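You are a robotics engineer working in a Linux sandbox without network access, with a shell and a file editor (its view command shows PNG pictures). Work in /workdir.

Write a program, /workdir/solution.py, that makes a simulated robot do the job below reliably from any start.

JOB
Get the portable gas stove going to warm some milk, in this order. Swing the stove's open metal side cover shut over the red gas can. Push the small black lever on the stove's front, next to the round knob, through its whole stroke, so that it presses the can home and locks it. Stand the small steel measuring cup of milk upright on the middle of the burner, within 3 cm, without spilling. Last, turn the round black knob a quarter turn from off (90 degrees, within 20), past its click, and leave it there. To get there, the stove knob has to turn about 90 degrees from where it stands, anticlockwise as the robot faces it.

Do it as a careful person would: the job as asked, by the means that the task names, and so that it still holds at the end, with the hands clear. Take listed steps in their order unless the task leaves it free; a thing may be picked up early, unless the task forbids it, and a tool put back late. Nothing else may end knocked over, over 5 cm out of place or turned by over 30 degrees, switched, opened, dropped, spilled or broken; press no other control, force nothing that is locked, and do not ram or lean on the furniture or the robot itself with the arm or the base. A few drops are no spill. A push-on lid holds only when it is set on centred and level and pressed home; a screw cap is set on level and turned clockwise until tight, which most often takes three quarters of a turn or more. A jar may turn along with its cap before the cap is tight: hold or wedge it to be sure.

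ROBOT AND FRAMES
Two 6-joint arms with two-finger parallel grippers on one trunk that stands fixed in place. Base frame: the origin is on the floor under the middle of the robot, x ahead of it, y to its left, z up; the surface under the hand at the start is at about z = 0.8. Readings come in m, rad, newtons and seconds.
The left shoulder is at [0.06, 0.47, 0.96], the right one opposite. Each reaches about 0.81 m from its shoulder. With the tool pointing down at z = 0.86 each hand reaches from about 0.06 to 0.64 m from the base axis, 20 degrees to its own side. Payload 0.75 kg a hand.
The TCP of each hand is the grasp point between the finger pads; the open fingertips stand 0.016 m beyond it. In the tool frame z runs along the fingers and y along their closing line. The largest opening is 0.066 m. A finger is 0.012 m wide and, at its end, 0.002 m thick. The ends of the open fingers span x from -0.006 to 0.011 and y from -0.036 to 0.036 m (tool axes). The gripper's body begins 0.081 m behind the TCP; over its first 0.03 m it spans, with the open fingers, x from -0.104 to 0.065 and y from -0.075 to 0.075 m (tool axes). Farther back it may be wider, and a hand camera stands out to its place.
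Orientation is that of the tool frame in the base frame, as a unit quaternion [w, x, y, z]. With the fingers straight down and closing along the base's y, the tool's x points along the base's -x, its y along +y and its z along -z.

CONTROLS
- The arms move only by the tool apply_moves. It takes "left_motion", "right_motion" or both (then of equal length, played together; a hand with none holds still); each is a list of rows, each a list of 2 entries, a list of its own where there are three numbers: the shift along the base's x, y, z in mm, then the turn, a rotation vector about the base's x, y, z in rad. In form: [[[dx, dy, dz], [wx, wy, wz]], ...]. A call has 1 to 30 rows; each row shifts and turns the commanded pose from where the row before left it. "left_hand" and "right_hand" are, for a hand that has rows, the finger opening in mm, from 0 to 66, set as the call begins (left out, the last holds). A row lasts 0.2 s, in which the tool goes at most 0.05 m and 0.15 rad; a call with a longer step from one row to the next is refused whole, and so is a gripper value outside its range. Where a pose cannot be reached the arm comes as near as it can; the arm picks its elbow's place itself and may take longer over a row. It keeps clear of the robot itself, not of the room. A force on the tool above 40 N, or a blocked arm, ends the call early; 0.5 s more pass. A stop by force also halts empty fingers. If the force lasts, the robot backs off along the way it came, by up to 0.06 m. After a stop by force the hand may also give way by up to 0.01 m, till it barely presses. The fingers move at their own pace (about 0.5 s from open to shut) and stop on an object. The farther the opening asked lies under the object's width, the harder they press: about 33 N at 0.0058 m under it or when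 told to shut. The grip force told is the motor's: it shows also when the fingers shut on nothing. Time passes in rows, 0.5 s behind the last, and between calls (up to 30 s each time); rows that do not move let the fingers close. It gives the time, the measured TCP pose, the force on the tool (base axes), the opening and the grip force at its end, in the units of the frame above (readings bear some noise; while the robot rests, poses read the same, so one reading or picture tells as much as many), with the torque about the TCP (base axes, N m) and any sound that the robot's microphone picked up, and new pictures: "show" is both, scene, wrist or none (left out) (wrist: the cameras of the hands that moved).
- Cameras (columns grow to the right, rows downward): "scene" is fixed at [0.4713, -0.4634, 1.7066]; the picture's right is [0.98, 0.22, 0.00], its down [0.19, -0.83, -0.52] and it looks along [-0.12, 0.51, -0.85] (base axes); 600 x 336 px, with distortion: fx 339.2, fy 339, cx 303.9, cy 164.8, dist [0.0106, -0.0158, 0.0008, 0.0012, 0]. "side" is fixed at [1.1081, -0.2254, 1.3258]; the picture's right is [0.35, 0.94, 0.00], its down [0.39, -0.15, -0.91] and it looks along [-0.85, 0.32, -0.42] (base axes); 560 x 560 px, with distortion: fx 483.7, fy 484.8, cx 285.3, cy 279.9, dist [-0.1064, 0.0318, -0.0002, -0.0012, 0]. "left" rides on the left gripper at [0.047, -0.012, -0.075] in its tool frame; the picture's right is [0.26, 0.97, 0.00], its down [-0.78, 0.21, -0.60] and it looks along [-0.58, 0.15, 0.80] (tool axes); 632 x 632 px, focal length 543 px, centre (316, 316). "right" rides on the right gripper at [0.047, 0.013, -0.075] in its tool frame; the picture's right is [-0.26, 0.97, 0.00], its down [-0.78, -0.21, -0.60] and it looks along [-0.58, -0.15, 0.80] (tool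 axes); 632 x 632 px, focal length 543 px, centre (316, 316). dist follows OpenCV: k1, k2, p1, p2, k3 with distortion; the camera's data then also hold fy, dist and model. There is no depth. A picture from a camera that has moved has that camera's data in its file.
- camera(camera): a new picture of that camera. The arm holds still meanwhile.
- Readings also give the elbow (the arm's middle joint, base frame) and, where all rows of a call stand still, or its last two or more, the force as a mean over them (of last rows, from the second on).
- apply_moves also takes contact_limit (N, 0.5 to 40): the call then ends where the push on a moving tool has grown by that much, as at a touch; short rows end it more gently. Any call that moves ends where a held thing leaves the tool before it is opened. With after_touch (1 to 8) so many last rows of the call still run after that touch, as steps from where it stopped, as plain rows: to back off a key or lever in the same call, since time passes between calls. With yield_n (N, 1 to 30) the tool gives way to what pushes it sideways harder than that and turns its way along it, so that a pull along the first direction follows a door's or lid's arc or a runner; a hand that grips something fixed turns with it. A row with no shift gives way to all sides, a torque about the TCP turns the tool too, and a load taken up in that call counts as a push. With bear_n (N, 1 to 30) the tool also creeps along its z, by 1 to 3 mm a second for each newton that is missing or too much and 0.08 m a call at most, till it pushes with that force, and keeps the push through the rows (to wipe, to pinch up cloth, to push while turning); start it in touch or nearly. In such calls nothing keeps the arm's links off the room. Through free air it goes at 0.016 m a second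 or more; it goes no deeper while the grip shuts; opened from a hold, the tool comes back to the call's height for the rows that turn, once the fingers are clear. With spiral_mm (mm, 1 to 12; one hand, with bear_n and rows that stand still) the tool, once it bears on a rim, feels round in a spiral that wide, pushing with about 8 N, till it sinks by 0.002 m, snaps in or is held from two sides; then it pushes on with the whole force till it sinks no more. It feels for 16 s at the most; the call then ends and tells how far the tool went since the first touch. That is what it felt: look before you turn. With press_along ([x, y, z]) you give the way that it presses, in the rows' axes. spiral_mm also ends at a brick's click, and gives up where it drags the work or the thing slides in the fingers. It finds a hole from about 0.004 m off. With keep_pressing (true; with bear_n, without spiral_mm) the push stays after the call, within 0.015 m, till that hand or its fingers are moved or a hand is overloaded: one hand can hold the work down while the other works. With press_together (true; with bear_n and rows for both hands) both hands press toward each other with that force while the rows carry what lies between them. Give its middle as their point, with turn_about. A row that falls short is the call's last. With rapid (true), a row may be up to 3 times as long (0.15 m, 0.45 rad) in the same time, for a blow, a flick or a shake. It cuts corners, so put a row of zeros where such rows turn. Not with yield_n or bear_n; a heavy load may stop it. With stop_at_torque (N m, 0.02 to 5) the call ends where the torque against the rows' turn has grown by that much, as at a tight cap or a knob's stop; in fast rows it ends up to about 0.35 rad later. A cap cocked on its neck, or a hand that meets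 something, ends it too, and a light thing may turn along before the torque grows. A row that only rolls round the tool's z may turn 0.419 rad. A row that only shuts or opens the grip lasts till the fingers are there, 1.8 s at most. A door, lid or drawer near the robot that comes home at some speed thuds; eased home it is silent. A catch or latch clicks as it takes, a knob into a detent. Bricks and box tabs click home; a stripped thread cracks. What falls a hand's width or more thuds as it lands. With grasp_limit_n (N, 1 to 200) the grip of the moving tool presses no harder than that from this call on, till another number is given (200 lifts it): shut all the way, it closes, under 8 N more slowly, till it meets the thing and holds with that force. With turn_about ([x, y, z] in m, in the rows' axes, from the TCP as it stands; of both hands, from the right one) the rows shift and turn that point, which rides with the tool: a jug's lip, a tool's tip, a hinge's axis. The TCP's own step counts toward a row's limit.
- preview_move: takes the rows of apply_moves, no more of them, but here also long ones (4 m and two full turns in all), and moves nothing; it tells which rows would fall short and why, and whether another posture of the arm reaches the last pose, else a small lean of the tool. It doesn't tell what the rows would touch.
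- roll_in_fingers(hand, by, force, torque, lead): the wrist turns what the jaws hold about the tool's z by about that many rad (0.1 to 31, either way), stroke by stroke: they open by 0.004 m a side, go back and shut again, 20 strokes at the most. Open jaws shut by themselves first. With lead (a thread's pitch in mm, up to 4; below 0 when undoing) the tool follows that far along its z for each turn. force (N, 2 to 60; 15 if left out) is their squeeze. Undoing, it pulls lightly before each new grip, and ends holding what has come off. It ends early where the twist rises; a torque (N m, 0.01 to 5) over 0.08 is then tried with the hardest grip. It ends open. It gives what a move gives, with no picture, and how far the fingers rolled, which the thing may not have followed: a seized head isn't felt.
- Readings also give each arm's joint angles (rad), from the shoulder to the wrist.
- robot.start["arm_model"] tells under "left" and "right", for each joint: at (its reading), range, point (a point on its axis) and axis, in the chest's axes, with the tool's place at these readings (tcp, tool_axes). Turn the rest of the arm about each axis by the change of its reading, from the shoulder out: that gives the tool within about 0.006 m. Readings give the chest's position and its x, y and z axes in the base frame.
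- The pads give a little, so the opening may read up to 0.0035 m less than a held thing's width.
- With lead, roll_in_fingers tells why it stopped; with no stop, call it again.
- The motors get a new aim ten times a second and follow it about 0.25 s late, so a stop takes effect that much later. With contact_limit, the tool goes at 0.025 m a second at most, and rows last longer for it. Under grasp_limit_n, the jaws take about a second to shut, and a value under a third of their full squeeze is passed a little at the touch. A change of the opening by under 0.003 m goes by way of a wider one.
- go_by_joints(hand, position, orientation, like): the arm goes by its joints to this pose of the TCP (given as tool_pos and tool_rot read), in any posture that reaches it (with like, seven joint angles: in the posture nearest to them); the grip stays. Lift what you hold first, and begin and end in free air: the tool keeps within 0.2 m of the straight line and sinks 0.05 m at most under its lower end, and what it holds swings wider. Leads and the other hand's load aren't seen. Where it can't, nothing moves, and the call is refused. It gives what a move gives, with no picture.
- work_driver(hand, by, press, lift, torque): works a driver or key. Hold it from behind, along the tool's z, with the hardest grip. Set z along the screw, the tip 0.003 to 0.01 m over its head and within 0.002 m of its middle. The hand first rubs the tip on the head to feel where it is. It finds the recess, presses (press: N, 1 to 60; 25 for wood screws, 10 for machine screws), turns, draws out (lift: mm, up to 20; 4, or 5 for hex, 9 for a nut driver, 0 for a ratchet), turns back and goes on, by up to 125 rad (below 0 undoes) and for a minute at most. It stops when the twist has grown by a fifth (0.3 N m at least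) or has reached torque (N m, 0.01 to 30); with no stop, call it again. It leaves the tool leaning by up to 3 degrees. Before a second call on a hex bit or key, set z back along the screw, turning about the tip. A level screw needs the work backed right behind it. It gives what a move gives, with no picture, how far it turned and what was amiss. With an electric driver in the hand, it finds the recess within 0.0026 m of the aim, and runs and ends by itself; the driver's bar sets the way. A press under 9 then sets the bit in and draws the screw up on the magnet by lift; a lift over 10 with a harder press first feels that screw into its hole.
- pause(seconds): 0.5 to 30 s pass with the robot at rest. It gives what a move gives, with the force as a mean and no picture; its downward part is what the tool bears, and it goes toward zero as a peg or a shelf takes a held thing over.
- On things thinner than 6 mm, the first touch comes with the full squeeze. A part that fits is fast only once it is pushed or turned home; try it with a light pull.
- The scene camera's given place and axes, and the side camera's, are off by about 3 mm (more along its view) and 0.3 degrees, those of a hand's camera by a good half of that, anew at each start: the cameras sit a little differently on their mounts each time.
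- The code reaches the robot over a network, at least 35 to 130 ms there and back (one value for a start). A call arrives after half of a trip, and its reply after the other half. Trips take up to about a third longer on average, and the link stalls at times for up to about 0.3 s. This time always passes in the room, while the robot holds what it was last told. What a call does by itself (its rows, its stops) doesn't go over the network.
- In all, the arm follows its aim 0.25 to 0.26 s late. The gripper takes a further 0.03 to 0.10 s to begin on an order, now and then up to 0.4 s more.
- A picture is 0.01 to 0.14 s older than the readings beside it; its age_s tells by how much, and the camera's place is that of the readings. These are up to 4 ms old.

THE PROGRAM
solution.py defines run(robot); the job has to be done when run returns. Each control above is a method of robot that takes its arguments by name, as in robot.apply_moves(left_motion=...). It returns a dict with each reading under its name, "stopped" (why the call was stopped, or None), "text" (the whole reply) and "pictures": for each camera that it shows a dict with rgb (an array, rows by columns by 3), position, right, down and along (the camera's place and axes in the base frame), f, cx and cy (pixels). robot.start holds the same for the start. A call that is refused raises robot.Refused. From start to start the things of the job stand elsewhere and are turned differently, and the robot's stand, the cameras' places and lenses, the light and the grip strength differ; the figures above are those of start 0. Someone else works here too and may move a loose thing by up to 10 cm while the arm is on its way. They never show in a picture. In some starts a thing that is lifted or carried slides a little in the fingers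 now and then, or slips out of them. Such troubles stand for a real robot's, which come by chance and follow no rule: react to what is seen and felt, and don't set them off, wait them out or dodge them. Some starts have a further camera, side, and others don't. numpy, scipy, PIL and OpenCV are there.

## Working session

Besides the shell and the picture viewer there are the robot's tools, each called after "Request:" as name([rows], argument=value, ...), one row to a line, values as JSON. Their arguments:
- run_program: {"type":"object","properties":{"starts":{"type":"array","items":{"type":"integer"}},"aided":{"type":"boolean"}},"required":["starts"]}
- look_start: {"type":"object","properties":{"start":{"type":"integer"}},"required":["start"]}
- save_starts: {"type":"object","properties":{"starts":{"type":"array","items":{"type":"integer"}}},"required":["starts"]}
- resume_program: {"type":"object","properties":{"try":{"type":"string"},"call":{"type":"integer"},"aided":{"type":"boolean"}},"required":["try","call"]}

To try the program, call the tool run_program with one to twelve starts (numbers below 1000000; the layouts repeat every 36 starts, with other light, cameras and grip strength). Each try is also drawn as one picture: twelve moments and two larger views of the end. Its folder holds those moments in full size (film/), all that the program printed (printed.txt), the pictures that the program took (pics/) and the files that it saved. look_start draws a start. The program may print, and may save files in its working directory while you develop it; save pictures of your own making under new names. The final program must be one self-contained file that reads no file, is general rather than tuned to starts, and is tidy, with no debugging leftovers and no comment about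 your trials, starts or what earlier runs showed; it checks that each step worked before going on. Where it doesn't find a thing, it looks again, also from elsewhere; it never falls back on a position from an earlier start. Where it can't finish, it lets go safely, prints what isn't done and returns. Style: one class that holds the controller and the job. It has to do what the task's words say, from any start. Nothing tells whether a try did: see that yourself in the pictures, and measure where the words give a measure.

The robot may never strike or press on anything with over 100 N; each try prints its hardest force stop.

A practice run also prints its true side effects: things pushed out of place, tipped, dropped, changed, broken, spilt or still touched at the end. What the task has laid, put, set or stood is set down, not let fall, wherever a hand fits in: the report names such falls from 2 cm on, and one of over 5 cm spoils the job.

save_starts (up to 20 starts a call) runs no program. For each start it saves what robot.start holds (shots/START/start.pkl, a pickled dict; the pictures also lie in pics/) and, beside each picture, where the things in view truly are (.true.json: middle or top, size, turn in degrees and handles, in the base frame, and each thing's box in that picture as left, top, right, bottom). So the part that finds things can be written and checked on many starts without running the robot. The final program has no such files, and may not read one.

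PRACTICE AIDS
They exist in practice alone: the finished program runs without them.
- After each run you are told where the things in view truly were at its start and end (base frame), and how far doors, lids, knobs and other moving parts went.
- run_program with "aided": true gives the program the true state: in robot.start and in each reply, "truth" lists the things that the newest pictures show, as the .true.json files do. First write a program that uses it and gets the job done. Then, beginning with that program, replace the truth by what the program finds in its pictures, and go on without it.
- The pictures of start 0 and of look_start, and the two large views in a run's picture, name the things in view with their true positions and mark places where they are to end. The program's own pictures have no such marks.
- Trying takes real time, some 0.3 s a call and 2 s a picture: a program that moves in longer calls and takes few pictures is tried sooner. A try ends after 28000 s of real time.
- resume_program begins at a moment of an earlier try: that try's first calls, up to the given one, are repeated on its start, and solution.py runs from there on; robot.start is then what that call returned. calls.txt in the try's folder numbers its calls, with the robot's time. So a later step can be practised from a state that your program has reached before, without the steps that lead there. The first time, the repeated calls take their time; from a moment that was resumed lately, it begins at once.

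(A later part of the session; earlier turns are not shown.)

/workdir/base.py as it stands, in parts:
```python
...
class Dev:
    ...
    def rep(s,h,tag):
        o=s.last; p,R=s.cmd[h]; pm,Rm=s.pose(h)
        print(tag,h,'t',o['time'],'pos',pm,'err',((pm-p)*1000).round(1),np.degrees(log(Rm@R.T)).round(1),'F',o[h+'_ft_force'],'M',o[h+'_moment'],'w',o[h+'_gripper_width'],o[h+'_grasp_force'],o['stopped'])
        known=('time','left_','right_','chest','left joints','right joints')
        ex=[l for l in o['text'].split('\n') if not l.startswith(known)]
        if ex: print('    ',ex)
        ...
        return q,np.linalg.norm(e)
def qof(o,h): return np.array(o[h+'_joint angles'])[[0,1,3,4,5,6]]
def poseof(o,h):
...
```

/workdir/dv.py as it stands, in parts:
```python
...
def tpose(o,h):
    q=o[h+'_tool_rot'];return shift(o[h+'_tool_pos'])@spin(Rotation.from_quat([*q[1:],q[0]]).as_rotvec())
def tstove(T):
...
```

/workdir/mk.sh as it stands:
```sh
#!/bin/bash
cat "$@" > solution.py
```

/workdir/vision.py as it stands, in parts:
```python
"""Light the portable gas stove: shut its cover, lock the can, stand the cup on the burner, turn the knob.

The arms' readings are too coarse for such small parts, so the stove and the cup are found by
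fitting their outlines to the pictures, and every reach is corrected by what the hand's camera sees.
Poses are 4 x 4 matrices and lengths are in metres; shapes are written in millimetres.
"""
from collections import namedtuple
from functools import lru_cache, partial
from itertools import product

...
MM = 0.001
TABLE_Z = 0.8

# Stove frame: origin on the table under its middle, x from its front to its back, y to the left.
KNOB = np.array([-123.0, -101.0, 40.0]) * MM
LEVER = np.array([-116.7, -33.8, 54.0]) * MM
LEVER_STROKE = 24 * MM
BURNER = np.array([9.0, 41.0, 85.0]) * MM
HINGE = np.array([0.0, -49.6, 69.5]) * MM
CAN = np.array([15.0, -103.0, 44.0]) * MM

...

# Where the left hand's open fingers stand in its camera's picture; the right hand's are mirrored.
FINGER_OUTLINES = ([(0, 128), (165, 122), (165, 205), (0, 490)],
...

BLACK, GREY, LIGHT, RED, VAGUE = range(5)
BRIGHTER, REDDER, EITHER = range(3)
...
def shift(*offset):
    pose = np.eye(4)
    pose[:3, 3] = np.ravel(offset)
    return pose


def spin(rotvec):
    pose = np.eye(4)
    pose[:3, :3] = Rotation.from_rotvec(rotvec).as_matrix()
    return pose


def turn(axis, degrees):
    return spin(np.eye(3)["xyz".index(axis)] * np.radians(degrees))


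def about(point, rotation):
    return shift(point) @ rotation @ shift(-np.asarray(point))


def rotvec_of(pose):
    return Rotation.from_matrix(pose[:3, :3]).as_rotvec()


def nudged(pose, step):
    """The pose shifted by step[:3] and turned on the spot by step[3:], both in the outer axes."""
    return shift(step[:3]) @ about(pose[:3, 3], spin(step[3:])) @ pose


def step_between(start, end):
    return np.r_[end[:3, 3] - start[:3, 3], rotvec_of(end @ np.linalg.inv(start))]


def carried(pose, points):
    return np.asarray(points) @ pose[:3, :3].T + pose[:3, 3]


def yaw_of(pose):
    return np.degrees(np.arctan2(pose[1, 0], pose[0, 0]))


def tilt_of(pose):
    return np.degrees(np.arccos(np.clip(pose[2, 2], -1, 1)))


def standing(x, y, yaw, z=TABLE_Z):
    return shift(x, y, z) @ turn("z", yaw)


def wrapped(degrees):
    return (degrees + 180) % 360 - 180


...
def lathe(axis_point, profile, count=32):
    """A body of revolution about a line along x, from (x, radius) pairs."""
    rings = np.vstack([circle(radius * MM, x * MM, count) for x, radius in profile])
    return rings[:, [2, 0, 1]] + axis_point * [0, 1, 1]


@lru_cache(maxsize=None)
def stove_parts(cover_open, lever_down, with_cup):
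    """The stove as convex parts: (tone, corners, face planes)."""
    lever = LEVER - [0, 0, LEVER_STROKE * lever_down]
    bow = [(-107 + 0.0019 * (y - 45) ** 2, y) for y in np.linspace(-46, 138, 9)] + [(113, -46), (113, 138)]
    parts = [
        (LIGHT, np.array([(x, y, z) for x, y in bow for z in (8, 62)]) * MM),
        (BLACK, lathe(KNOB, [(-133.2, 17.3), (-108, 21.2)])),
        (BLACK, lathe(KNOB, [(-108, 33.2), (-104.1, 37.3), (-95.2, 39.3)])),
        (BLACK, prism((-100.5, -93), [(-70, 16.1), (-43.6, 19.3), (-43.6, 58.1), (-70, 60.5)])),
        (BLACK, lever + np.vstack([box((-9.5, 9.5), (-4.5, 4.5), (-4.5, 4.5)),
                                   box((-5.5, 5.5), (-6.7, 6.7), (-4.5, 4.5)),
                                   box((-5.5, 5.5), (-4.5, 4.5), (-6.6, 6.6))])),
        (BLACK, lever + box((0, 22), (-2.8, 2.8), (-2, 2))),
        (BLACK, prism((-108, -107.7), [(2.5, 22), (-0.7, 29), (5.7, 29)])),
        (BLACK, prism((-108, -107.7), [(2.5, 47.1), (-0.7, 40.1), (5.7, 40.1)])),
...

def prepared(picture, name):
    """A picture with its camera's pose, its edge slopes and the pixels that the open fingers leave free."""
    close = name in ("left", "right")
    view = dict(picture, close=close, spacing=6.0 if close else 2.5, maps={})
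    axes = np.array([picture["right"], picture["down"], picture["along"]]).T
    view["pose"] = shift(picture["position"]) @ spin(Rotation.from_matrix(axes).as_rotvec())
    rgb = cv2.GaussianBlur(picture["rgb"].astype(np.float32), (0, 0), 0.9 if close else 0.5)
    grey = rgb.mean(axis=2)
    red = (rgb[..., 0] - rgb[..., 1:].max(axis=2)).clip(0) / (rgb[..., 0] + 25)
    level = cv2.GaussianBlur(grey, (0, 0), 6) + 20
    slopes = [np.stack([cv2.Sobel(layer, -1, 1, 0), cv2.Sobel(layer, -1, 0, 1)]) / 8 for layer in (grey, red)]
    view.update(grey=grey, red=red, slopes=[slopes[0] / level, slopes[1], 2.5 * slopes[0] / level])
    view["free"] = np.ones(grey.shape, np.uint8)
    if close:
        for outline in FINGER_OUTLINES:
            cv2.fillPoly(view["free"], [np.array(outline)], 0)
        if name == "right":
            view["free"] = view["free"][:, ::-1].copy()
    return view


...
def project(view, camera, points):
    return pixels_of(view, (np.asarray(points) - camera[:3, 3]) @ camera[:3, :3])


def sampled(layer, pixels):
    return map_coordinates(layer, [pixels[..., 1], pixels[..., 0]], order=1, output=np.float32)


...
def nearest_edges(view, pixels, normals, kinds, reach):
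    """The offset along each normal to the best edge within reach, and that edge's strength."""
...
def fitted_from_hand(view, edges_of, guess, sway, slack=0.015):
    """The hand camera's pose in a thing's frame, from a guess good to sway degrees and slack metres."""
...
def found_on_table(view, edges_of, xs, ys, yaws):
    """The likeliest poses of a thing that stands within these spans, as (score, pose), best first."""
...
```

View /workdir/v/a.png

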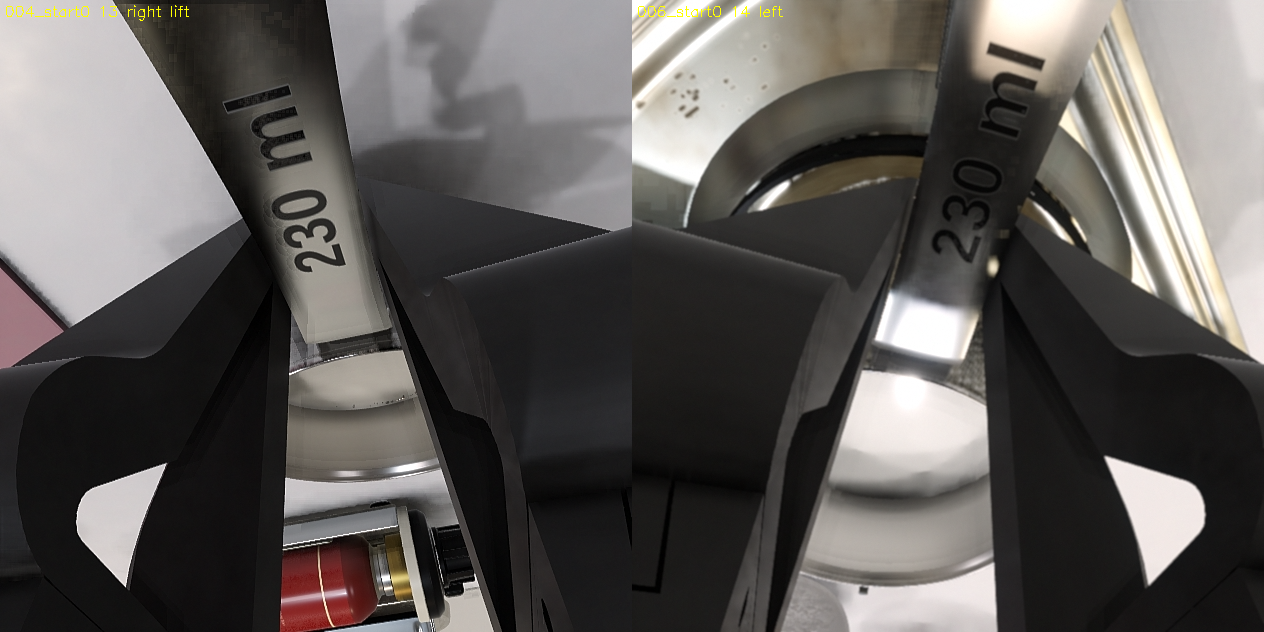

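```bash
cd /workdir && python3 - <<'E'
s=open('vision.py').read()
a=s.index('# Where the left hand');b=s.index('BLACK, GREY, LIGHT')
s=s[:a]+'''# What the left hand's fingers leave free of its camera's picture; the right hand's is mirrored.
FREE_WHEN_OPEN = [(0, 0), (632, 0), (632, 280), (490, 212), (452, 272), (522, 632), (0, 632), (0, 490),
                  (165, 205), (165, 122), (0, 128)]
FREE_WHEN_HOLDING = [(0, 0), (632, 0), (632, 200), (400, 200), (345, 340), (355, 632), (170, 632), (190, 500),
                     (245, 340), (265, 170), (0, 170)]

'''+s[b:]
a=s.index('    view["free"] = np.ones');b=s.index('    return view\n')
s=s[:a]+'''    view["free"] = np.ones(grey.shape, np.uint8)
    if close:
        free = cv2.fillPoly(0 * view["free"], [np.array(outline)], 1)
        view["free"] = free if name == "left" else free[:, ::-1].copy()
'''+s[b:]
s=s.replace('def prepared(picture, name):','def prepared(picture, name, outline=FREE_WHEN_OPEN):').replace('the open fingers leave','the fingers leave')
s+='''

def evidence(view, edges_of, camera):
    """How many more of the expected edges are there than are missing."""
    points, normals, kinds = edges_of(view, camera)
    _, strength = nearest_edges(view, project(view, camera, points), normals, kinds, 5)
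    return np.sum(2 * strength - 1)


def pointer_angle(view, camera):
    """How far the white line on the knob's face is turned from off, in degrees, or None if it doesn't show."""
    angles = np.arange(-30, 200)
    outward = np.c_[0 * angles, np.sin(np.radians(angles)), np.cos(np.radians(angles))][:, None]
    lines = KNOB_FACE + outward * np.linspace(9, 14, 11)[:, None] * MM
    aside = np.cross(outward, [1.5 * MM, 0, 0])
    left, middle, right = (sampled(view["grey"], project(view, camera, lines + k * aside)) for k in (-1, 0, 1))
    ridge = np.median((middle - np.maximum(left, right)) / (middle + 10), axis=1)
    return float(angles[np.argmax(ridge)]) if ridge.max() > 0.08 else None


# ---------------------------------------------------------------- arms

def chain_of(start, hand):
    model, chest = start["arm_model"][hand], shift(start["chest position"])
    chest[:3, :3] = np.transpose(start["chest axes"])
    chain = {key: np.array(model[key], float)[JOINTS] for key in ("at", "range", "point", "axis")}
    chain["point"], chain["axis"] = carried(chest, chain["point"]), chain["axis"] @ chest[:3, :3].T
    chain["tool"] = chest @ shift(model["tcp"]) @ spin(rotvec_of(np.transpose(model["tool_axes"])))
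    return chain


def arm_pose(chain, angles):
    """The tool's pose at these joint angles, and how it moves with each of them."""
    pose, axes, points = np.eye(4), [], []
    for axis, point, angle in zip(chain["axis"], chain["point"], angles - chain["at"]):
        axes.append(pose[:3, :3] @ axis)
        points.append(carried(pose, point))
        pose = pose @ about(point, spin(axis * angle))
    pose = pose @ chain["tool"]
    return pose, np.c_[np.cross(axes, pose[:3, 3] - np.array(points)), axes].T


def arm_angles(chain, goal, angles):
    """The joint angles near the given ones that bring the tool nearest to the goal."""
    for _ in range(40):
        pose, slope = arm_pose(chain, angles)
        step = np.linalg.solve(slope.T @ slope + 1e-5 * np.eye(6), slope.T @ step_between(pose, goal))
        angles = np.clip(angles + step / max(1, np.abs(step).max() / 0.2), *chain["range"].T)
        if np.abs(step).max() < 1e-3:
            break
    return angles


def line_between(start, end, pace):
    """Poses along the straight way, at most pace metres and 3 * pace radians apart."""
    step = step_between(start, end)
    count = max(1, int(np.ceil(max(np.linalg.norm(step[:3]), np.linalg.norm(step[3:]) / 3) / pace)))
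    return [nudged(start, step * (index + 1) / count) for index in range(count)]


def gap(one, other):
    """The distance between two poses, a turn counting as its arc at 8 cm."""
    return np.linalg.norm(step_between(one, other) * [1, 1, 1, 0.08, 0.08, 0.08])


def leaning(position, yaw=0, lean=0):
    """The tool pointing down at a position given in millimetres, its fingers leaning ahead."""
    return shift(np.multiply(position, MM)) @ turn("z", yaw) @ turn("y", 180 - lean)


def doubt_of(shifts, turns):
    return np.r_[np.multiply(shifts, MM), np.radians(turns)]
'''
s=s.replace('KNOB = np.array([-123.0, -101.0, 40.0]) * MM\n','KNOB_FACE = np.array([-133.2, -101.0, 40.0]) * MM\n').replace('lathe(KNOB,','lathe(KNOB_FACE,')
s=s.replace('TABLE_Z = 0.8\n','''TABLE_Z = 0.8

HANDS = ("left", "right")
JOINTS = [0, 1, 3, 4, 5, 6]
STICTION = np.array([2.5, 19, 5, 3, 3.5, 3]) / 1000     # how far each joint trails its command, rad
WRIST_BEHIND_TOOL = 0.2
WRIST_REACH = 0.585
WIDE = 66                                               # finger openings are in millimetres
''')
open('vision.py','w').write(s)
E
cat > job.py <<'E'


# ---------------------------------------------------------------- the job

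class StoveJob:
    """Drives the arms, keeps track of where they and the things truly are, and does the job.

    A step that goes wrong raises RuntimeError; the hands then let go and the step is tried afresh.
    """

    def __init__(self, robot):
        self.robot = robot
        self.reading = robot.start
        self.clicks = 0
        self.chains = {hand: chain_of(robot.start, hand) for hand in HANDS}
        self.lead = {hand: np.zeros(6) for hand in HANDS}
        self.places = {}
        self.grip = None
        self.cover_open, self.lever_down, self.cup_on_stove = True, False, False
        self.knob_turned = 0.0

        # A Kalman filter's state, six numbers each: the things' poses and, for each arm, the steady
        # errors of its joint readings, their passing play, and the error of its camera's mount.
        names = ["stove", "cup", *product(HANDS, ("offset", "play", "mount"))]
        self.block = {name: slice(6 * index, 6 * index + 6) for index, name in enumerate(names)}
        self.state, self.spread = np.zeros(6 * len(names)), np.zeros((6 * len(names),) * 2)
        for hand in HANDS:
            self.forget((hand, "offset"), np.radians([2.5, 1.5, 1.5, 4, 3, 4]))
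            self.forget((hand, "mount"), doubt_of([1.7] * 3, [0.2] * 3))

    # ------------------------------------------------------------ what is known

    def forget(self, name, doubt):
        block = self.block[name]
        self.state[block] = self.spread[block] = self.spread[:, block] = 0
        self.loosen(name, doubt)

    def loosen(self, name, doubt):
        self.spread[self.block[name], self.block[name]] += np.diag(np.square(doubt))

    def angles(self, hand):
        return np.array(self.reading[hand + "_joint angles"])[JOINTS]

    def width(self, hand):
        return self.reading[hand + "_gripper_width"] / MM

    def read_pose(self, hand):
        w, x, y, z = self.reading[hand + "_tool_rot"]
        return shift(self.reading[hand + "_tool_pos"]) @ spin(Rotation.from_quat([x, y, z, w]).as_rotvec())

    def joint_errors(self, hand):
        return self.state[self.block[hand, "offset"]] + self.state[self.block[hand, "play"]]

    def tool(self, hand):
        """Where the tool truly is."""
        chain, angles = self.chains[hand], self.angles(hand)
        error = arm_pose(chain, angles + self.joint_errors(hand))[0] @ np.linalg.inv(arm_pose(chain, angles)[0])
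        return error @ self.read_pose(hand)

    def mount(self, hand, view):
        """The pose of the hand's camera on its tool."""
        return nudged(np.linalg.inv(self.read_pose(hand)) @ view["pose"], self.state[self.block[hand, "mount"]])

    def place(self, thing):
        if thing not in self.places:
            self.search(thing)
        return nudged(self.places[thing], self.state[self.block[thing]])

    def camera_at(self, thing, hand, view):
        return np.linalg.inv(self.place(thing)) @ self.tool(hand) @ self.mount(hand, view)

    def learn(self, thing, hand, view, fit):
        """Correct the thing's place and the arm's errors by a fitted picture."""
        expected, before = self.camera_at(thing, hand, view), self.state
        slope = np.zeros((6, len(before)))
        for index, unit in enumerate(np.eye(len(before))):
            self.state = before + 1e-5 * unit
            slope[:, index] = step_between(expected, self.camera_at(thing, hand, view)) / 1e-5
        self.state = before
        noise = 6 * fit.spread + np.diag(doubt_of([0.4] * 3, [0.1] * 3) ** 2)
        surprise = step_between(expected, fit.camera)
        if surprise @ np.linalg.solve(slope @ self.spread @ slope.T + noise, surprise) > 20:
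            self.loosen(thing, doubt_of([50, 50, 0], [0, 0, 20]))
        gain = self.spread @ slope.T @ np.linalg.inv(slope @ self.spread @ slope.T + noise)
        for _ in range(3):
            surprise = step_between(self.camera_at(thing, hand, view), fit.camera)
            self.state = before + gain @ (surprise + slope @ (self.state - before))
        kept = np.eye(len(before)) - gain @ slope
        self.spread = kept @ self.spread @ kept.T + gain @ noise @ gain.T

    # ------------------------------------------------------------ looking

    def edges_of(self, thing, **changed):
        if thing == "cup":
            return cup_edges
        build = dict(cover_open=self.cover_open, lever_down=self.lever_down, with_cup=self.cup_on_stove)
        return partial(stove_edges, stove_parts(**{**build, **changed}))

    def snap(self, hand, outline=FREE_WHEN_OPEN):
        self.send(hand, [np.zeros(6)], show="wrist")
        return prepared(self.reading["pictures"][hand], hand, outline)

    def spot(self, thing, view, xs, ys):
        """Search a picture for the thing, and take its place from there if it shows."""
        found = found_on_table(view, self.edges_of(thing), xs, ys, YAW_SPAN[thing])
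        if not found or found[0][0] < GOOD_SCORE[thing] - (0 if view["close"] else 0.05):
            return False
        self.places[thing] = found[0][1]
        self.forget(thing, doubt_of([30, 30, 1.5], [0.1, 0.1, 6]) if view["close"]
                    else doubt_of([7, 7, 1.5], [0.1, 0.1, 1.5]))
        return True

    def spot_from_hand(self, thing, hand, view, xs, ys):
        return self.spot(thing, dict(view, pose=self.tool(hand) @ self.mount(hand, view)), xs, ys)

    def search(self, thing):
        """Find the thing anywhere on the table: with the fixed cameras, else with those on the hands."""
        for hand in HANDS:
            self.park(hand)
        for name in ("scene", "side"):
            if name in self.robot.start["pictures"]:
                view = prepared(self.robot.camera(camera=name)["pictures"][name], name)
                if self.spot(thing, view, *TABLE_SPAN[thing]):
                    return
        for hand, y, yaw in (("left", 280, -15), ("right", -120, 40), ("right", -330, 40), ("left", 100, -30)):
            self.travel(hand, leaning((330, y, TABLE_Z / MM + 280), yaw))
            seen = self.spot_from_hand(thing, hand, self.snap(hand), *TABLE_SPAN[thing])
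            self.park(hand)
            if seen:
                return
        raise RuntimeError(f"the {thing} is nowhere to be seen")

    def look(self, thing, hand, view=None):
        """Fit the thing in a picture of the hand's camera; gives the picture and the camera in the thing's frame."""
        if view is None:
            view = self.snap(hand)
            self.forget((hand, "play"), np.radians([0.15, 0.2, 0.25, 0.3, 0.3, 0.3]))
        fit = fitted_from_hand(view, self.edges_of(thing), self.camera_at(thing, hand, view), sway=9)
        if fit.score < GOOD_SCORE[thing]:
            x, y = self.place(thing)[:2, 3]
            if self.spot_from_hand(thing, hand, view, (x - 0.16, x + 0.15), (y - 0.16, y + 0.15)):
                fit = fitted_from_hand(view, self.edges_of(thing), self.camera_at(thing, hand, view), sway=6)
        if fit.score < GOOD_SCORE[thing]:
            del self.places[thing]
            raise RuntimeError(f"the {thing} is not where it was")
        self.learn(thing, hand, view, fit)
        return view, fit.camera

    def look_from(self, thing, hand, pose):
        """Look at the thing from a pose given in its frame, following it if it has been moved."""
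        for _ in range(3):
            self.travel(hand, self.place(thing) @ pose)
            seen = self.look(thing, hand)
            if gap(self.tool(hand), self.place(thing) @ pose) < 0.025:
                return seen
        raise RuntimeError(f"the {hand} hand does not get to the {thing}")

    # ------------------------------------------------------------ moving

    def send(self, hand, steps, **options):
        rows = [[(step[:3] / MM).tolist(), step[3:].tolist()] for step in steps]
        for first in range(0, len(rows), 30):
            self.reading = self.robot.apply_moves(**{hand + "_motion": rows[first:first + 30]}, **options)
            self.clicks += any("heard" in line and "click" in line for line in self.reading["text"].splitlines())
            if self.reading["stopped"]:
                self.lead[hand] = np.zeros(6)
                raise RuntimeError(f"the {hand} hand was stopped: {self.reading['stopped']}")

    def fingers(self, hand, opening):
        self.send(hand, [np.zeros(6)], **{hand + "_hand": opening})

    def follow(self, hand, path, touching=False):
        """Lead the tool along true poses, with each joint's command ahead by its stiction.

        In free air, what a joint lags beyond that is sag, which the next move makes up for.
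        While touching it is strain, which the next move takes back.
        """
        chain, errors, angles = self.chains[hand], self.joint_errors(hand), self.angles(hand)
        lead = self.lead[hand]
        aims = [arm_pose(chain, angles + lead)[0]]
        for pose in path:
            target = arm_angles(chain, pose, angles + errors) - errors
            lead = np.clip(lead.clip(-STICTION, STICTION) + 8 * (target - angles), -STICTION, STICTION)
            angles = target
            aims += line_between(aims[-1], arm_pose(chain, angles + lead)[0], 0.048)
        self.send(hand, [step_between(*pair) for pair in zip(aims, aims[1:])])
        lead = angles + lead - self.angles(hand)
        self.lead[hand] = lead if touching else lead.clip(-STICTION, STICTION)

    def move(self, hand, goal, pace=0.03, within=0.01):
        """Go straight to a pose, and close in on it till the tool is within that distance."""
        for _ in range(5):
            self.follow(hand, line_between(self.tool(hand), goal, pace))
            if gap(self.tool(hand), goal) < within:
                return
        if gap(self.tool(hand), goal) > 3 * within + 0.003:
            raise RuntimeError(f"the {hand} hand does not get where it should")

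    def ease_off(self, hand):
        self.follow(hand, [self.tool(hand)])

    def travel(self, hand, goal):
        """Go to a pose; unless it is near, pass over the things on the table."""
        start = self.tool(hand)
        if np.linalg.norm(goal[:2, 3] - start[:2, 3]) > 0.08:
            clear = TABLE_Z + (0.22 if self.cover_open else 0.15)
            up, over = (shift(0, 0, max(0, clear - pose[2, 3])) @ pose for pose in (start, goal))
            self.follow(hand, line_between(start, up, 0.03) + line_between(up, over, 0.04))
        self.move(hand, goal, within=0.006)

    def park(self, hand):
        goal = leaning((260, 400 if hand == "left" else -400, TABLE_Z / MM + 270))
        if gap(self.tool(hand), goal) > 0.03:
            self.travel(hand, goal)

    def reaches(self, hand, pose):
        """Whether the arm gets to this pose with its joints well within their ranges and its wrist bent."""
        chain = self.chains[hand]
        if np.linalg.norm(carried(pose, [0, 0, -WRIST_BEHIND_TOOL]) - chain["point"][1]) > WRIST_REACH:
            return False
        angles = arm_angles(chain, pose, chain["at"])
        room = np.abs(chain["range"] - angles[:, None]).min()
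        return gap(arm_pose(chain, angles)[0], pose) < MM and room > 0.12 and angles[4] > 0.35

    def close_on(self, hand, name, least, most):
        self.fingers(hand, 0)
        if not least < self.width(hand) < most:
            raise RuntimeError(f"the fingers missed the {name}")

    def let_go(self):
        """Set down what is held, open the hands and lift them off the work."""
        if self.grip:
            hand, cup = self.grip["hand"], self.tool(self.grip["hand"]) @ self.grip["cup"]
            if self.width(hand) > HANDLE_WIDTHS[0]:
                with suppress(RuntimeError):
                    self.carry(hand, self.grip["from"], watch=False)
            self.grip = None
            self.places.pop("cup", None)
        for hand in HANDS:
            if self.tool(hand)[2, 3] < TABLE_Z + 0.2:
                with suppress(RuntimeError):
                    self.ease_off(hand)
                    self.fingers(hand, min(self.width(hand) + 16, WIDE))
                with suppress(RuntimeError):
                    self.move(hand, shift(0, 0, 0.04) @ self.tool(hand) @ shift(0, 0, -0.04), pace=0.015)
            self.fingers(hand, WIDE)

    # ------------------------------------------------------------ cover and lever

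    def seems(self, view, camera, feature):
        """Whether the picture suits the stove better with this feature than without."""
        yes, no = (evidence(view, self.edges_of("stove", **{feature: value}), camera) for value in (True, False))
        return yes > no

    def shut_cover(self):
        """Push the cover over from behind with shut fingers; it drops into its catch."""
        self.cover_open = self.seems(*self.look_from("stove", "left", STOVE_OVERVIEW), "cover_open")
        if not self.cover_open:
            return
        above, behind, past = (leaning(spot, -30, 20) for spot in ((-50, 30, 220), (-50, 30, 160), (-50, -90, 160)))
        self.look_from("stove", "left", shift(-0.06, 0, 0) @ above)
        self.fingers("left", 0)
        for pose, pace in ((above, 0.03), (behind, 0.02), (past, 0.012), (shift(0, 0, 0.05) @ past, 0.03)):
            self.move("left", self.place("stove") @ pose, pace)
        self.fingers("left", WIDE)
        self.cover_open = False
        self.cover_open = self.seems(*self.look_from("stove", "left", STOVE_OVERVIEW), "cover_open")
        if self.cover_open:
            raise RuntimeError("the cover is still open")

    def lock_can(self):
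        """Pinch the lever and push it down till it clicks or stands at the end of its stroke."""
        self.lever_down = self.seems(*self.look_from("stove", "left", FRONT_VIEW), "lever_down")
        if self.lever_down:
            return
        grip = leaning((-122, -33.8, 59), lean=25)
        self.look_from("stove", "left", grip @ shift(0, 0, -0.06))
        self.fingers("left", 34)
        self.move("left", self.place("stove") @ grip @ shift(0, 0, -0.025), pace=0.015, within=0.003)
        self.move("left", self.place("stove") @ grip, pace=0.008, within=0.0015)
        self.loosen("stove", NUDGE)
        self.close_on("left", "lever", 9, 20)
        top, clicks = self.tool("left"), self.clicks
        for beyond in np.array([4, 8, 12, 16]) * MM:
            goal = shift(0, 0, -LEVER_STROKE - beyond) @ top
            self.follow("left", line_between(self.tool("left"), goal, 0.004)[-1 if beyond > 4 * MM else 0:], True)
            if self.clicks > clicks and top[2, 3] - self.tool("left")[2, 3] > LEVER_STROKE:
                break
        self.ease_off("left")
        self.fingers("left", 32)
        self.move("left", self.place("stove") @ grip @ shift(0, 0, -0.06), pace=0.015)
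        self.fingers("left", WIDE)
        self.lever_down = True
        self.lever_down = self.seems(*self.look_from("stove", "left", FRONT_VIEW), "lever_down")
        if not self.lever_down:
            raise RuntimeError("the lever has not stayed down")

    # ------------------------------------------------------------ cup

    @staticmethod
    def handle_grip(lean):
        return leaning((64, 0, 49), 180, lean)

    def lean_for(self, hand, cups):
        """How the hand has to lean on the handle to reach the cup in all these poses, or None."""
        for lean in (15, 25, 35, 45, 5, -5):
            if all(self.reaches(hand, shift(0, 0, rise) @ cup @ self.handle_grip(lean))
                   for cup in cups for rise in (0, 0.05)):
                return lean
        return None

    def plan_carry(self):
        """The hand, its lean and the cup's goal: the burner, else a spot from where the left hand can go on."""
        stove, cup = self.place("stove"), self.place("cup")
        burner = stove @ shift(BURNER) @ turn("z", 135)
        if abs(wrapped(yaw_of(cup) - yaw_of(burner))) < 100:
            lean = self.lean_for("left", [cup, burner])
            if lean is not None:
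                return "left", lean, burner
        for y, yaw in product((0, -0.04, -0.08, -0.12), (180, 160)):
            between = standing(0.42, y, yaw)
            if self.room_to_stove(between) > 0.09 and self.lean_for("left", [between, burner]) is not None:
                lean = self.lean_for("right", [cup, between])
                if lean is not None:
                    return "right", lean, between
        raise RuntimeError("the cup is out of reach")

    def room_to_stove(self, pose):
        x, y, _ = carried(np.linalg.inv(self.place("stove")), pose[:3, 3])
        return np.hypot(max(abs(x) - 0.135, 0), max(abs(y) - 0.145, 0))

    def pick_cup(self, hand, lean):
        grip = self.handle_grip(lean)
        self.look_from("cup", hand, shift(0.005, 0, 0.05) @ grip)
        self.fingers(hand, 42)
        self.move(hand, self.place("cup") @ shift(0, 0, 0.025) @ grip, pace=0.015, within=0.003)
        self.move(hand, self.place("cup") @ grip, pace=0.008, within=0.0015)
        cup = self.place("cup")
        self.loosen("cup", NUDGE)
        self.close_on(hand, "cup's handle", *HANDLE_WIDTHS)
        self.grip = {"hand": hand, "from": cup, "cup": np.linalg.inv(self.tool(hand)) @ cup}
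        self.watch_grip(hand)

    def watch_grip(self, hand):
        """See how the cup sits in the fingers."""
        view = self.snap(hand, FREE_WHEN_HOLDING)
        if self.width(hand) < HANDLE_WIDTHS[0]:
            raise RuntimeError("the cup has slipped out of the fingers")

    def carry(self, hand, goal, watch=True):
        """Lift the held cup, bring it over the goal upright and lower it there."""
        start = self.tool(hand) @ self.grip["cup"]
        over_stove = min(map(self.room_to_stove, [start, *line_between(start, goal, 0.01)])) < 0.055
        height = TABLE_Z + (0.125 if over_stove else 0.025)
        legs = [(standing(*start[:2, 3], yaw_of(start), height), 0.012, 0.008),
                (standing(*goal[:2, 3], yaw_of(goal), height), 0.018, 0.006),
                (shift(0, 0, 0.01) @ goal, 0.008, 0.002),
                (shift(0, 0, -0.001) @ goal, 0.003, 0.002)]
        for cup, pace, within in legs:
            self.move(hand, cup @ np.linalg.inv(self.grip["cup"]), pace, within)
            if watch:
                self.watch_grip(hand)

    def release_cup(self, hand, lean):
        cup = self.tool(hand) @ self.grip["cup"]
        self.cup_on_stove = self.room_to_stove(cup) == 0
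        self.places["cup"] = standing(*cup[:2, 3], yaw_of(cup), TABLE_Z + BURNER[2] * self.cup_on_stove)
        self.forget("cup", doubt_of([8, 8, 4], [5, 5, 8]) if self.cup_on_stove else doubt_of([8, 8, 1], [0.1, 0.1, 8]))
        self.fingers(hand, 40)
        self.grip = None
        self.move(hand, shift(0, 0, 0.05) @ self.tool(hand), pace=0.012)
        self.fingers(hand, WIDE)

    def stand_cup(self):
        """Bring the cup to the burner, handing it over by way of the table where need be."""
        for _ in range(4):
            hand, lean, _ = self.plan_carry()
            self.park("left" if hand == "right" else "right")
            self.look_from("cup", hand, shift(0.04, 0, 0.11) @ self.handle_grip(lean))
            chosen, lean, goal = self.plan_carry()
            if chosen != hand:
                continue
            self.pick_cup(hand, lean)
            self.carry(hand, goal)
            self.release_cup(hand, lean)
            if self.cup_on_stove and self.cup_stands_well():
                return
        raise RuntimeError("the cup does not stand on the middle of the burner")

    def cup_stands_well(self):
        view, _ = self.look_from("stove", "left", BURNER_VIEW)
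        self.look("cup", "left", view)
        cup = np.linalg.inv(self.place("stove") @ shift(BURNER)) @ self.place("cup")
        return np.linalg.norm(cup[:2, 3]) < 0.014 and tilt_of(cup) < 6

    # ------------------------------------------------------------ knob

    def turn_knob(self):
        """Turn the knob in short strokes till its pointer stands at a quarter turn."""
        for _ in range(3):
            angle = pointer_angle(*self.look_from("stove", "left", FRONT_VIEW))
            self.knob_turned = self.knob_turned if angle is None else angle
            if abs(self.knob_turned - 90) < 9:
                return
            count = int(np.ceil(abs(90 - self.knob_turned) / 36))
            for left in range(count, 0, -1):
                self.knob_stroke((90 - self.knob_turned) / left)
        raise RuntimeError("the knob does not stay at a quarter turn")

    def knob_stroke(self, degrees):
        def grip(roll):
            return about(KNOB_FACE, turn("x", roll)) @ leaning((-130, -101, 43), lean=35)

        first, back = 12 + degrees / 2, shift(0, 0, -0.055)
        self.look_from("stove", "left", grip(first) @ back)
        self.fingers("left", 58)
        self.move("left", self.place("stove") @ grip(first) @ shift(0, 0, -0.025), pace=0.015, within=0.003)
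        self.move("left", self.place("stove") @ grip(first), pace=0.008, within=0.0015)
        self.loosen("stove", NUDGE)
        self.close_on("left", "knob", 31, 46)
        stove, start = self.place("stove"), self.tool("left")
        axis, middle = -stove[:3, 0], carried(stove, KNOB_FACE)
        self.follow("left", [about(middle, spin(axis * angle)) @ start
                             for angle in np.radians(np.linspace(0, degrees, 11)[1:])], touching=True)
        self.knob_turned += np.degrees(step_between(start, self.tool("left"))[3:] @ axis)
        self.ease_off("left")
        self.fingers("left", 58)
        self.move("left", self.tool("left") @ back, pace=0.015)
        self.fingers("left", WIDE)

    # ------------------------------------------------------------ the whole

    def persist(self, step):
        for _ in range(5):
            try:
                step()
                return True
            except (RuntimeError, self.robot.Refused) as trouble:
                print("Setback:", trouble)
                self.let_go()
        return False

    def run(self):
        steps = {"shut the cover": self.shut_cover, "lock the gas can": self.lock_can,
                 "stand the cup on the burner": self.stand_cup, "turn the knob": self.turn_knob}
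        undone = list(steps)
        while undone and self.persist(steps[undone[0]]):
            undone.pop(0)
        for hand in HANDS:
            with suppress(RuntimeError):
                self.park(hand)
        print("Not done: " + ", ".join(undone) if undone else "Done: the stove is on, with the cup on its burner.")


def run(robot):
    StoveJob(robot).run()
E
python3 - <<'E'
s=open('/workdir/vision.py').read()
s=s.replace('from collections import namedtuple\n','from collections import namedtuple\nfrom contextlib import suppress\n')
open('/workdir/vision.py','w').write(s)
s=open('/workdir/job.py').read()
s=s.replace('''the job

class''','''the job

TABLE_SPAN = {"stove": ((0.31, 0.78), (0.03, 0.5)), "cup": ((0.2, 0.68), (-0.48, 0.48))}
YAW_SPAN = {"stove": (-30, 31), "cup": (-180, 180)}
GOOD_SCORE = {"stove": 0.38, "cup": 0.6}
HANDLE_WIDTHS = (9, 22)
NUDGE = doubt_of([3, 3, 0], [0, 0, 1])                  # how far a grasp may push a loose thing

# Where the left hand looks from, in the stove's frame.
STOVE_OVERVIEW = leaning((-170, 0, 290), -15, -5)
FRONT_VIEW = leaning((-175, -75, 110), 0, 20)
BURNER_VIEW = leaning((-90, 60, 240), -25, -5)


class''')
open('/workdir/job.py','w').write(s)
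E
cat > dev.py <<'E'


# ---- dev tail
import sys, pickle, time as _t
np.set_printoptions(precision=4,suppress=True,linewidth=200)
def _fmt(s): return '%s %s'%((s[:3]*1000).round(1),np.degrees(s[3:]).round(1))
class Rec:
    def __init__(s,r): s.r=r; s.start=r.start; s.Refused=r.Refused; s.n=0; s.T={}; s.note(r.start); s.q5=9
    def note(s,o):
        for t in o.get('truth',[]): s.T[t['name']]=t
    def camera(s,**k):
        o=s.r.camera(**k); s.n+=1; s.note(o); return o
    def apply_moves(s,**k):
        o=s.r.apply_moves(**k); s.n+=1; s.note(o)
        s.q5=min(s.q5,o['left_joint angles'][5],o['right_joint angles'][5])
        ex=[l for l in o['text'].split('\n') if l and not l.startswith(('time','left_','right_','chest'))]
        if ex or o['stopped']: print(s.n,'   !!',o['time'],o['stopped'],ex)
        return o
class DevJob(StoveJob):
    V=[]
    def truth(s,thing):
        T=s.robot.T
        if thing=='stove' and 'portable gas stove' in T:
            t=T['portable gas stove']; return standing(*t['centre'][:2],t['yaw']+90)
        if thing=='cup' and 'measuring cup' in T:
            t=T['measuring cup'];h=t['handles'][0]; return standing(h[0],h[1],t['yaw'],h[2]-.05)@shift(-.0925,0,0)
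    def p(s,*a): print(s.robot.n,'t%.0f'%s.reading['time'],*a); sys.stdout.flush()
    def keep(s,view,**k):
        s.V.append(dict(n=s.robot.n,pic={a:view[a] for a in('position','right','down','along','f','cx','cy')},png=cv2.imencode('.png',view['rgb'])[1],T=dict(s.robot.T),build=(s.cover_open,s.lever_down,s.cup_on_stove),**k))
    def snap(s,hand,outline=FREE_WHEN_OPEN):
        v=super().snap(hand,outline); s.keep(v,hand=hand,held=outline is not FREE_WHEN_OPEN,cam=s.tool(hand)@s.mount(hand,v),tool=s.tool(hand),grip=dict(s.grip or {})); return v
    def learn(s,thing,hand,view,fit):
        e=s.camera_at(thing,hand,view); m=np.linalg.inv(s.mount(hand,view)); super().learn(thing,hand,view,fit); X=s.truth(thing)
        s.V[-1].setdefault('fit',{})[thing]=fit.camera
        s.p('look',thing,hand,'%.2f'%fit.score,'innov',_fmt(step_between(e@m,fit.camera@m)),'at',s.place(thing)[:3,3].round(3),'%.0f'%yaw_of(s.place(thing)),'' if X is None else 'err '+_fmt(step_between(X,s.place(thing))))
    def spot(s,thing,view,xs,ys):
        r=super().spot(thing,view,xs,ys); s.p('spot',thing,view['close'],r,r and s.places[thing][:3,3]); return r
    def move(s,hand,goal,pace=0.03,within=0.01):
        n=s.robot.n
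        try: super().move(hand,goal,pace,within)
        finally:
            if s.robot.n-n>3: s.p('  move',hand,s.robot.n-n,within,_fmt(step_between(goal,s.tool(hand))),s.reading[hand+'_ft_force'])
    def follow(s,hand,path,touching=False):
        super().follow(hand,path,touching)
        if touching: s.p('  touch',_fmt(step_between(path[-1],s.tool(hand))),s.reading[hand+'_ft_force'],s.width(hand))
    def close_on(s,hand,name,a,b):
        try: super().close_on(hand,name,a,b)
        finally: s.p('close',name,'%.1f'%s.width(hand),s.reading[hand+'_grasp_force'])
    def seems(s,view,camera,feature):
        s.p('seems',feature,[round(float(evidence(view,s.edges_of('stove',**{feature:v}),camera))) for v in(True,False)]); return super().seems(view,camera,feature)
    def plan_carry(s):
        r=super().plan_carry(); s.p('plan',r[0],r[1],r[2][:3,3]); return r
    def watch_grip(s,hand):
        try: return super().watch_grip(hand)
        finally:
            X=s.truth('cup'); c=s.tool(hand)@s.grip['cup']; t=s.robot.T.get('measuring cup',{})
            s.p('held',hand,'%.1f'%s.width(hand),c[:3,3],'tilt %.1f'%tilt_of(c),'grip',(np.linalg.inv(s.grip['cup'])[:3,3]*1000).round(1),'' if X is None else ('err',_fmt(step_between(X,c)),t['tilt'],t['foot_top_z'][0]))
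    def cup_stands_well(s):
        r=super().cup_stands_well(); c=np.linalg.inv(s.place('stove')@shift(BURNER))@s.place('cup'); s.p('stands',r,(c[:3,3]*1000).round(1),'%.1f'%tilt_of(c)); return r
    def knob_stroke(s,d):
        s.p('knob est %.0f'%s.knob_turned,'true',s.robot.T.get('stove knob',{}).get('now')); super().knob_stroke(d); s.p('knob rolled to %.0f'%s.knob_turned)
def run(robot):
    out=sys.stdout; sys.stdout=open('out.txt','w'); j=DevJob(Rec(robot))
    try: j.run()
    except Exception:
        import traceback; traceback.print_exc(file=sys.stdout); raise
    finally:
        j.p('knob',j.knob_turned,'minq5',j.robot.q5,*[np.degrees(j.state[j.block[h,'offset']]).round(1) for h in HANDS]); pickle.dump(j.V,open('views.pkl','wb')); sys.stdout=out
E
./mk.sh vision.py job.py dev.py && python3 -c "import solution"
```

```text
(no output)
```

Request:
run_program(starts=[19], aided=true)

```text
start 19: the program ran to its end; ended at 236 s after 164 calls; force stops 0; side effects: none; picture: runs/010_start19/film.png
truly, at the start (base frame, m): gas can cover middle [0.558, 0.215, 0.929], turned to 108.0 degrees (shut 0.0, open 108.0); gas can lever middle [0.434, 0.217, 0.854], slid to 0.0001 (shut 0.0, open 0.024); measuring cup middle [0.479, -0.132, 0.826], turned -90.0 degrees; stove burner top [0.559, 0.291, 0.894], turned -90.0 degrees; stove knob middle [0.426, 0.149, 0.84], turned to 0.0 degrees (shut 0.0, open 170.0); portable gas stove middle [0.55, 0.25, 0.852], turned -90.0 degrees; butane can middle [0.561, 0.147, 0.844], turned -90.0 degrees; can pusher middle [0.632, 0.159, 0.835], slid to 0.0 (shut 0.0, open 0.006); utensil drawer middle [0.463, -0.134, 0.702], slid to 0.0 (shut 0.0, open 0.33)
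truly, at the end (base frame, m): gas can cover middle [0.557, 0.14, 0.867], turned to -0.0 degrees (shut 0.0, open 108.0); gas can lever middle [0.434, 0.217, 0.83], slid to 0.0238 (shut 0.0, open 0.024); measuring cup middle [0.532, 0.321, 0.911], turned 134.0 degrees; stove burner top [0.559, 0.292, 0.894], turned -90.0 degrees; stove knob middle [0.425, 0.15, 0.84], turned to 73.6 degrees (shut 0.0, open 170.0); portable gas stove middle [0.55, 0.25, 0.852], turned -90.0 degrees; kitchen timer dial middle [0.575, -0.575, 0.848], turned to 0.0 degrees (shut 0.0, open 355.0); kitchen timer middle [0.575, -0.575, 0.817], turned -80.0 degrees
truly, parts that move: gas can cover turns from 0 (shut) to 108 (open) degrees: 108 at the start, -0 to 108 on the way, -0 at the end; gas can lever slides from 0 (shut) to 24 (open) mm: 0.1 at the start, 0.1 to 24 on the way, 23.8 at the end; stove knob turns from 0 (shut) to 170 (open) degrees: 0 at the start, 0 to 88.9 on the way, 73.6 at the end; can pusher slides from 0 (shut) to 6 (open) mm: 0 at the start, 0 to 0 on the way, 0 at the end; utensil drawer slides from 0 (shut) to 330 (open) mm: 0 at the start, 0 to 0 on the way, 0 at the end; kitchen timer dial turns from 0 (shut) to 355 (open) degrees: 0 at the start, 0 to 0 on the way, 0 at the end
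```

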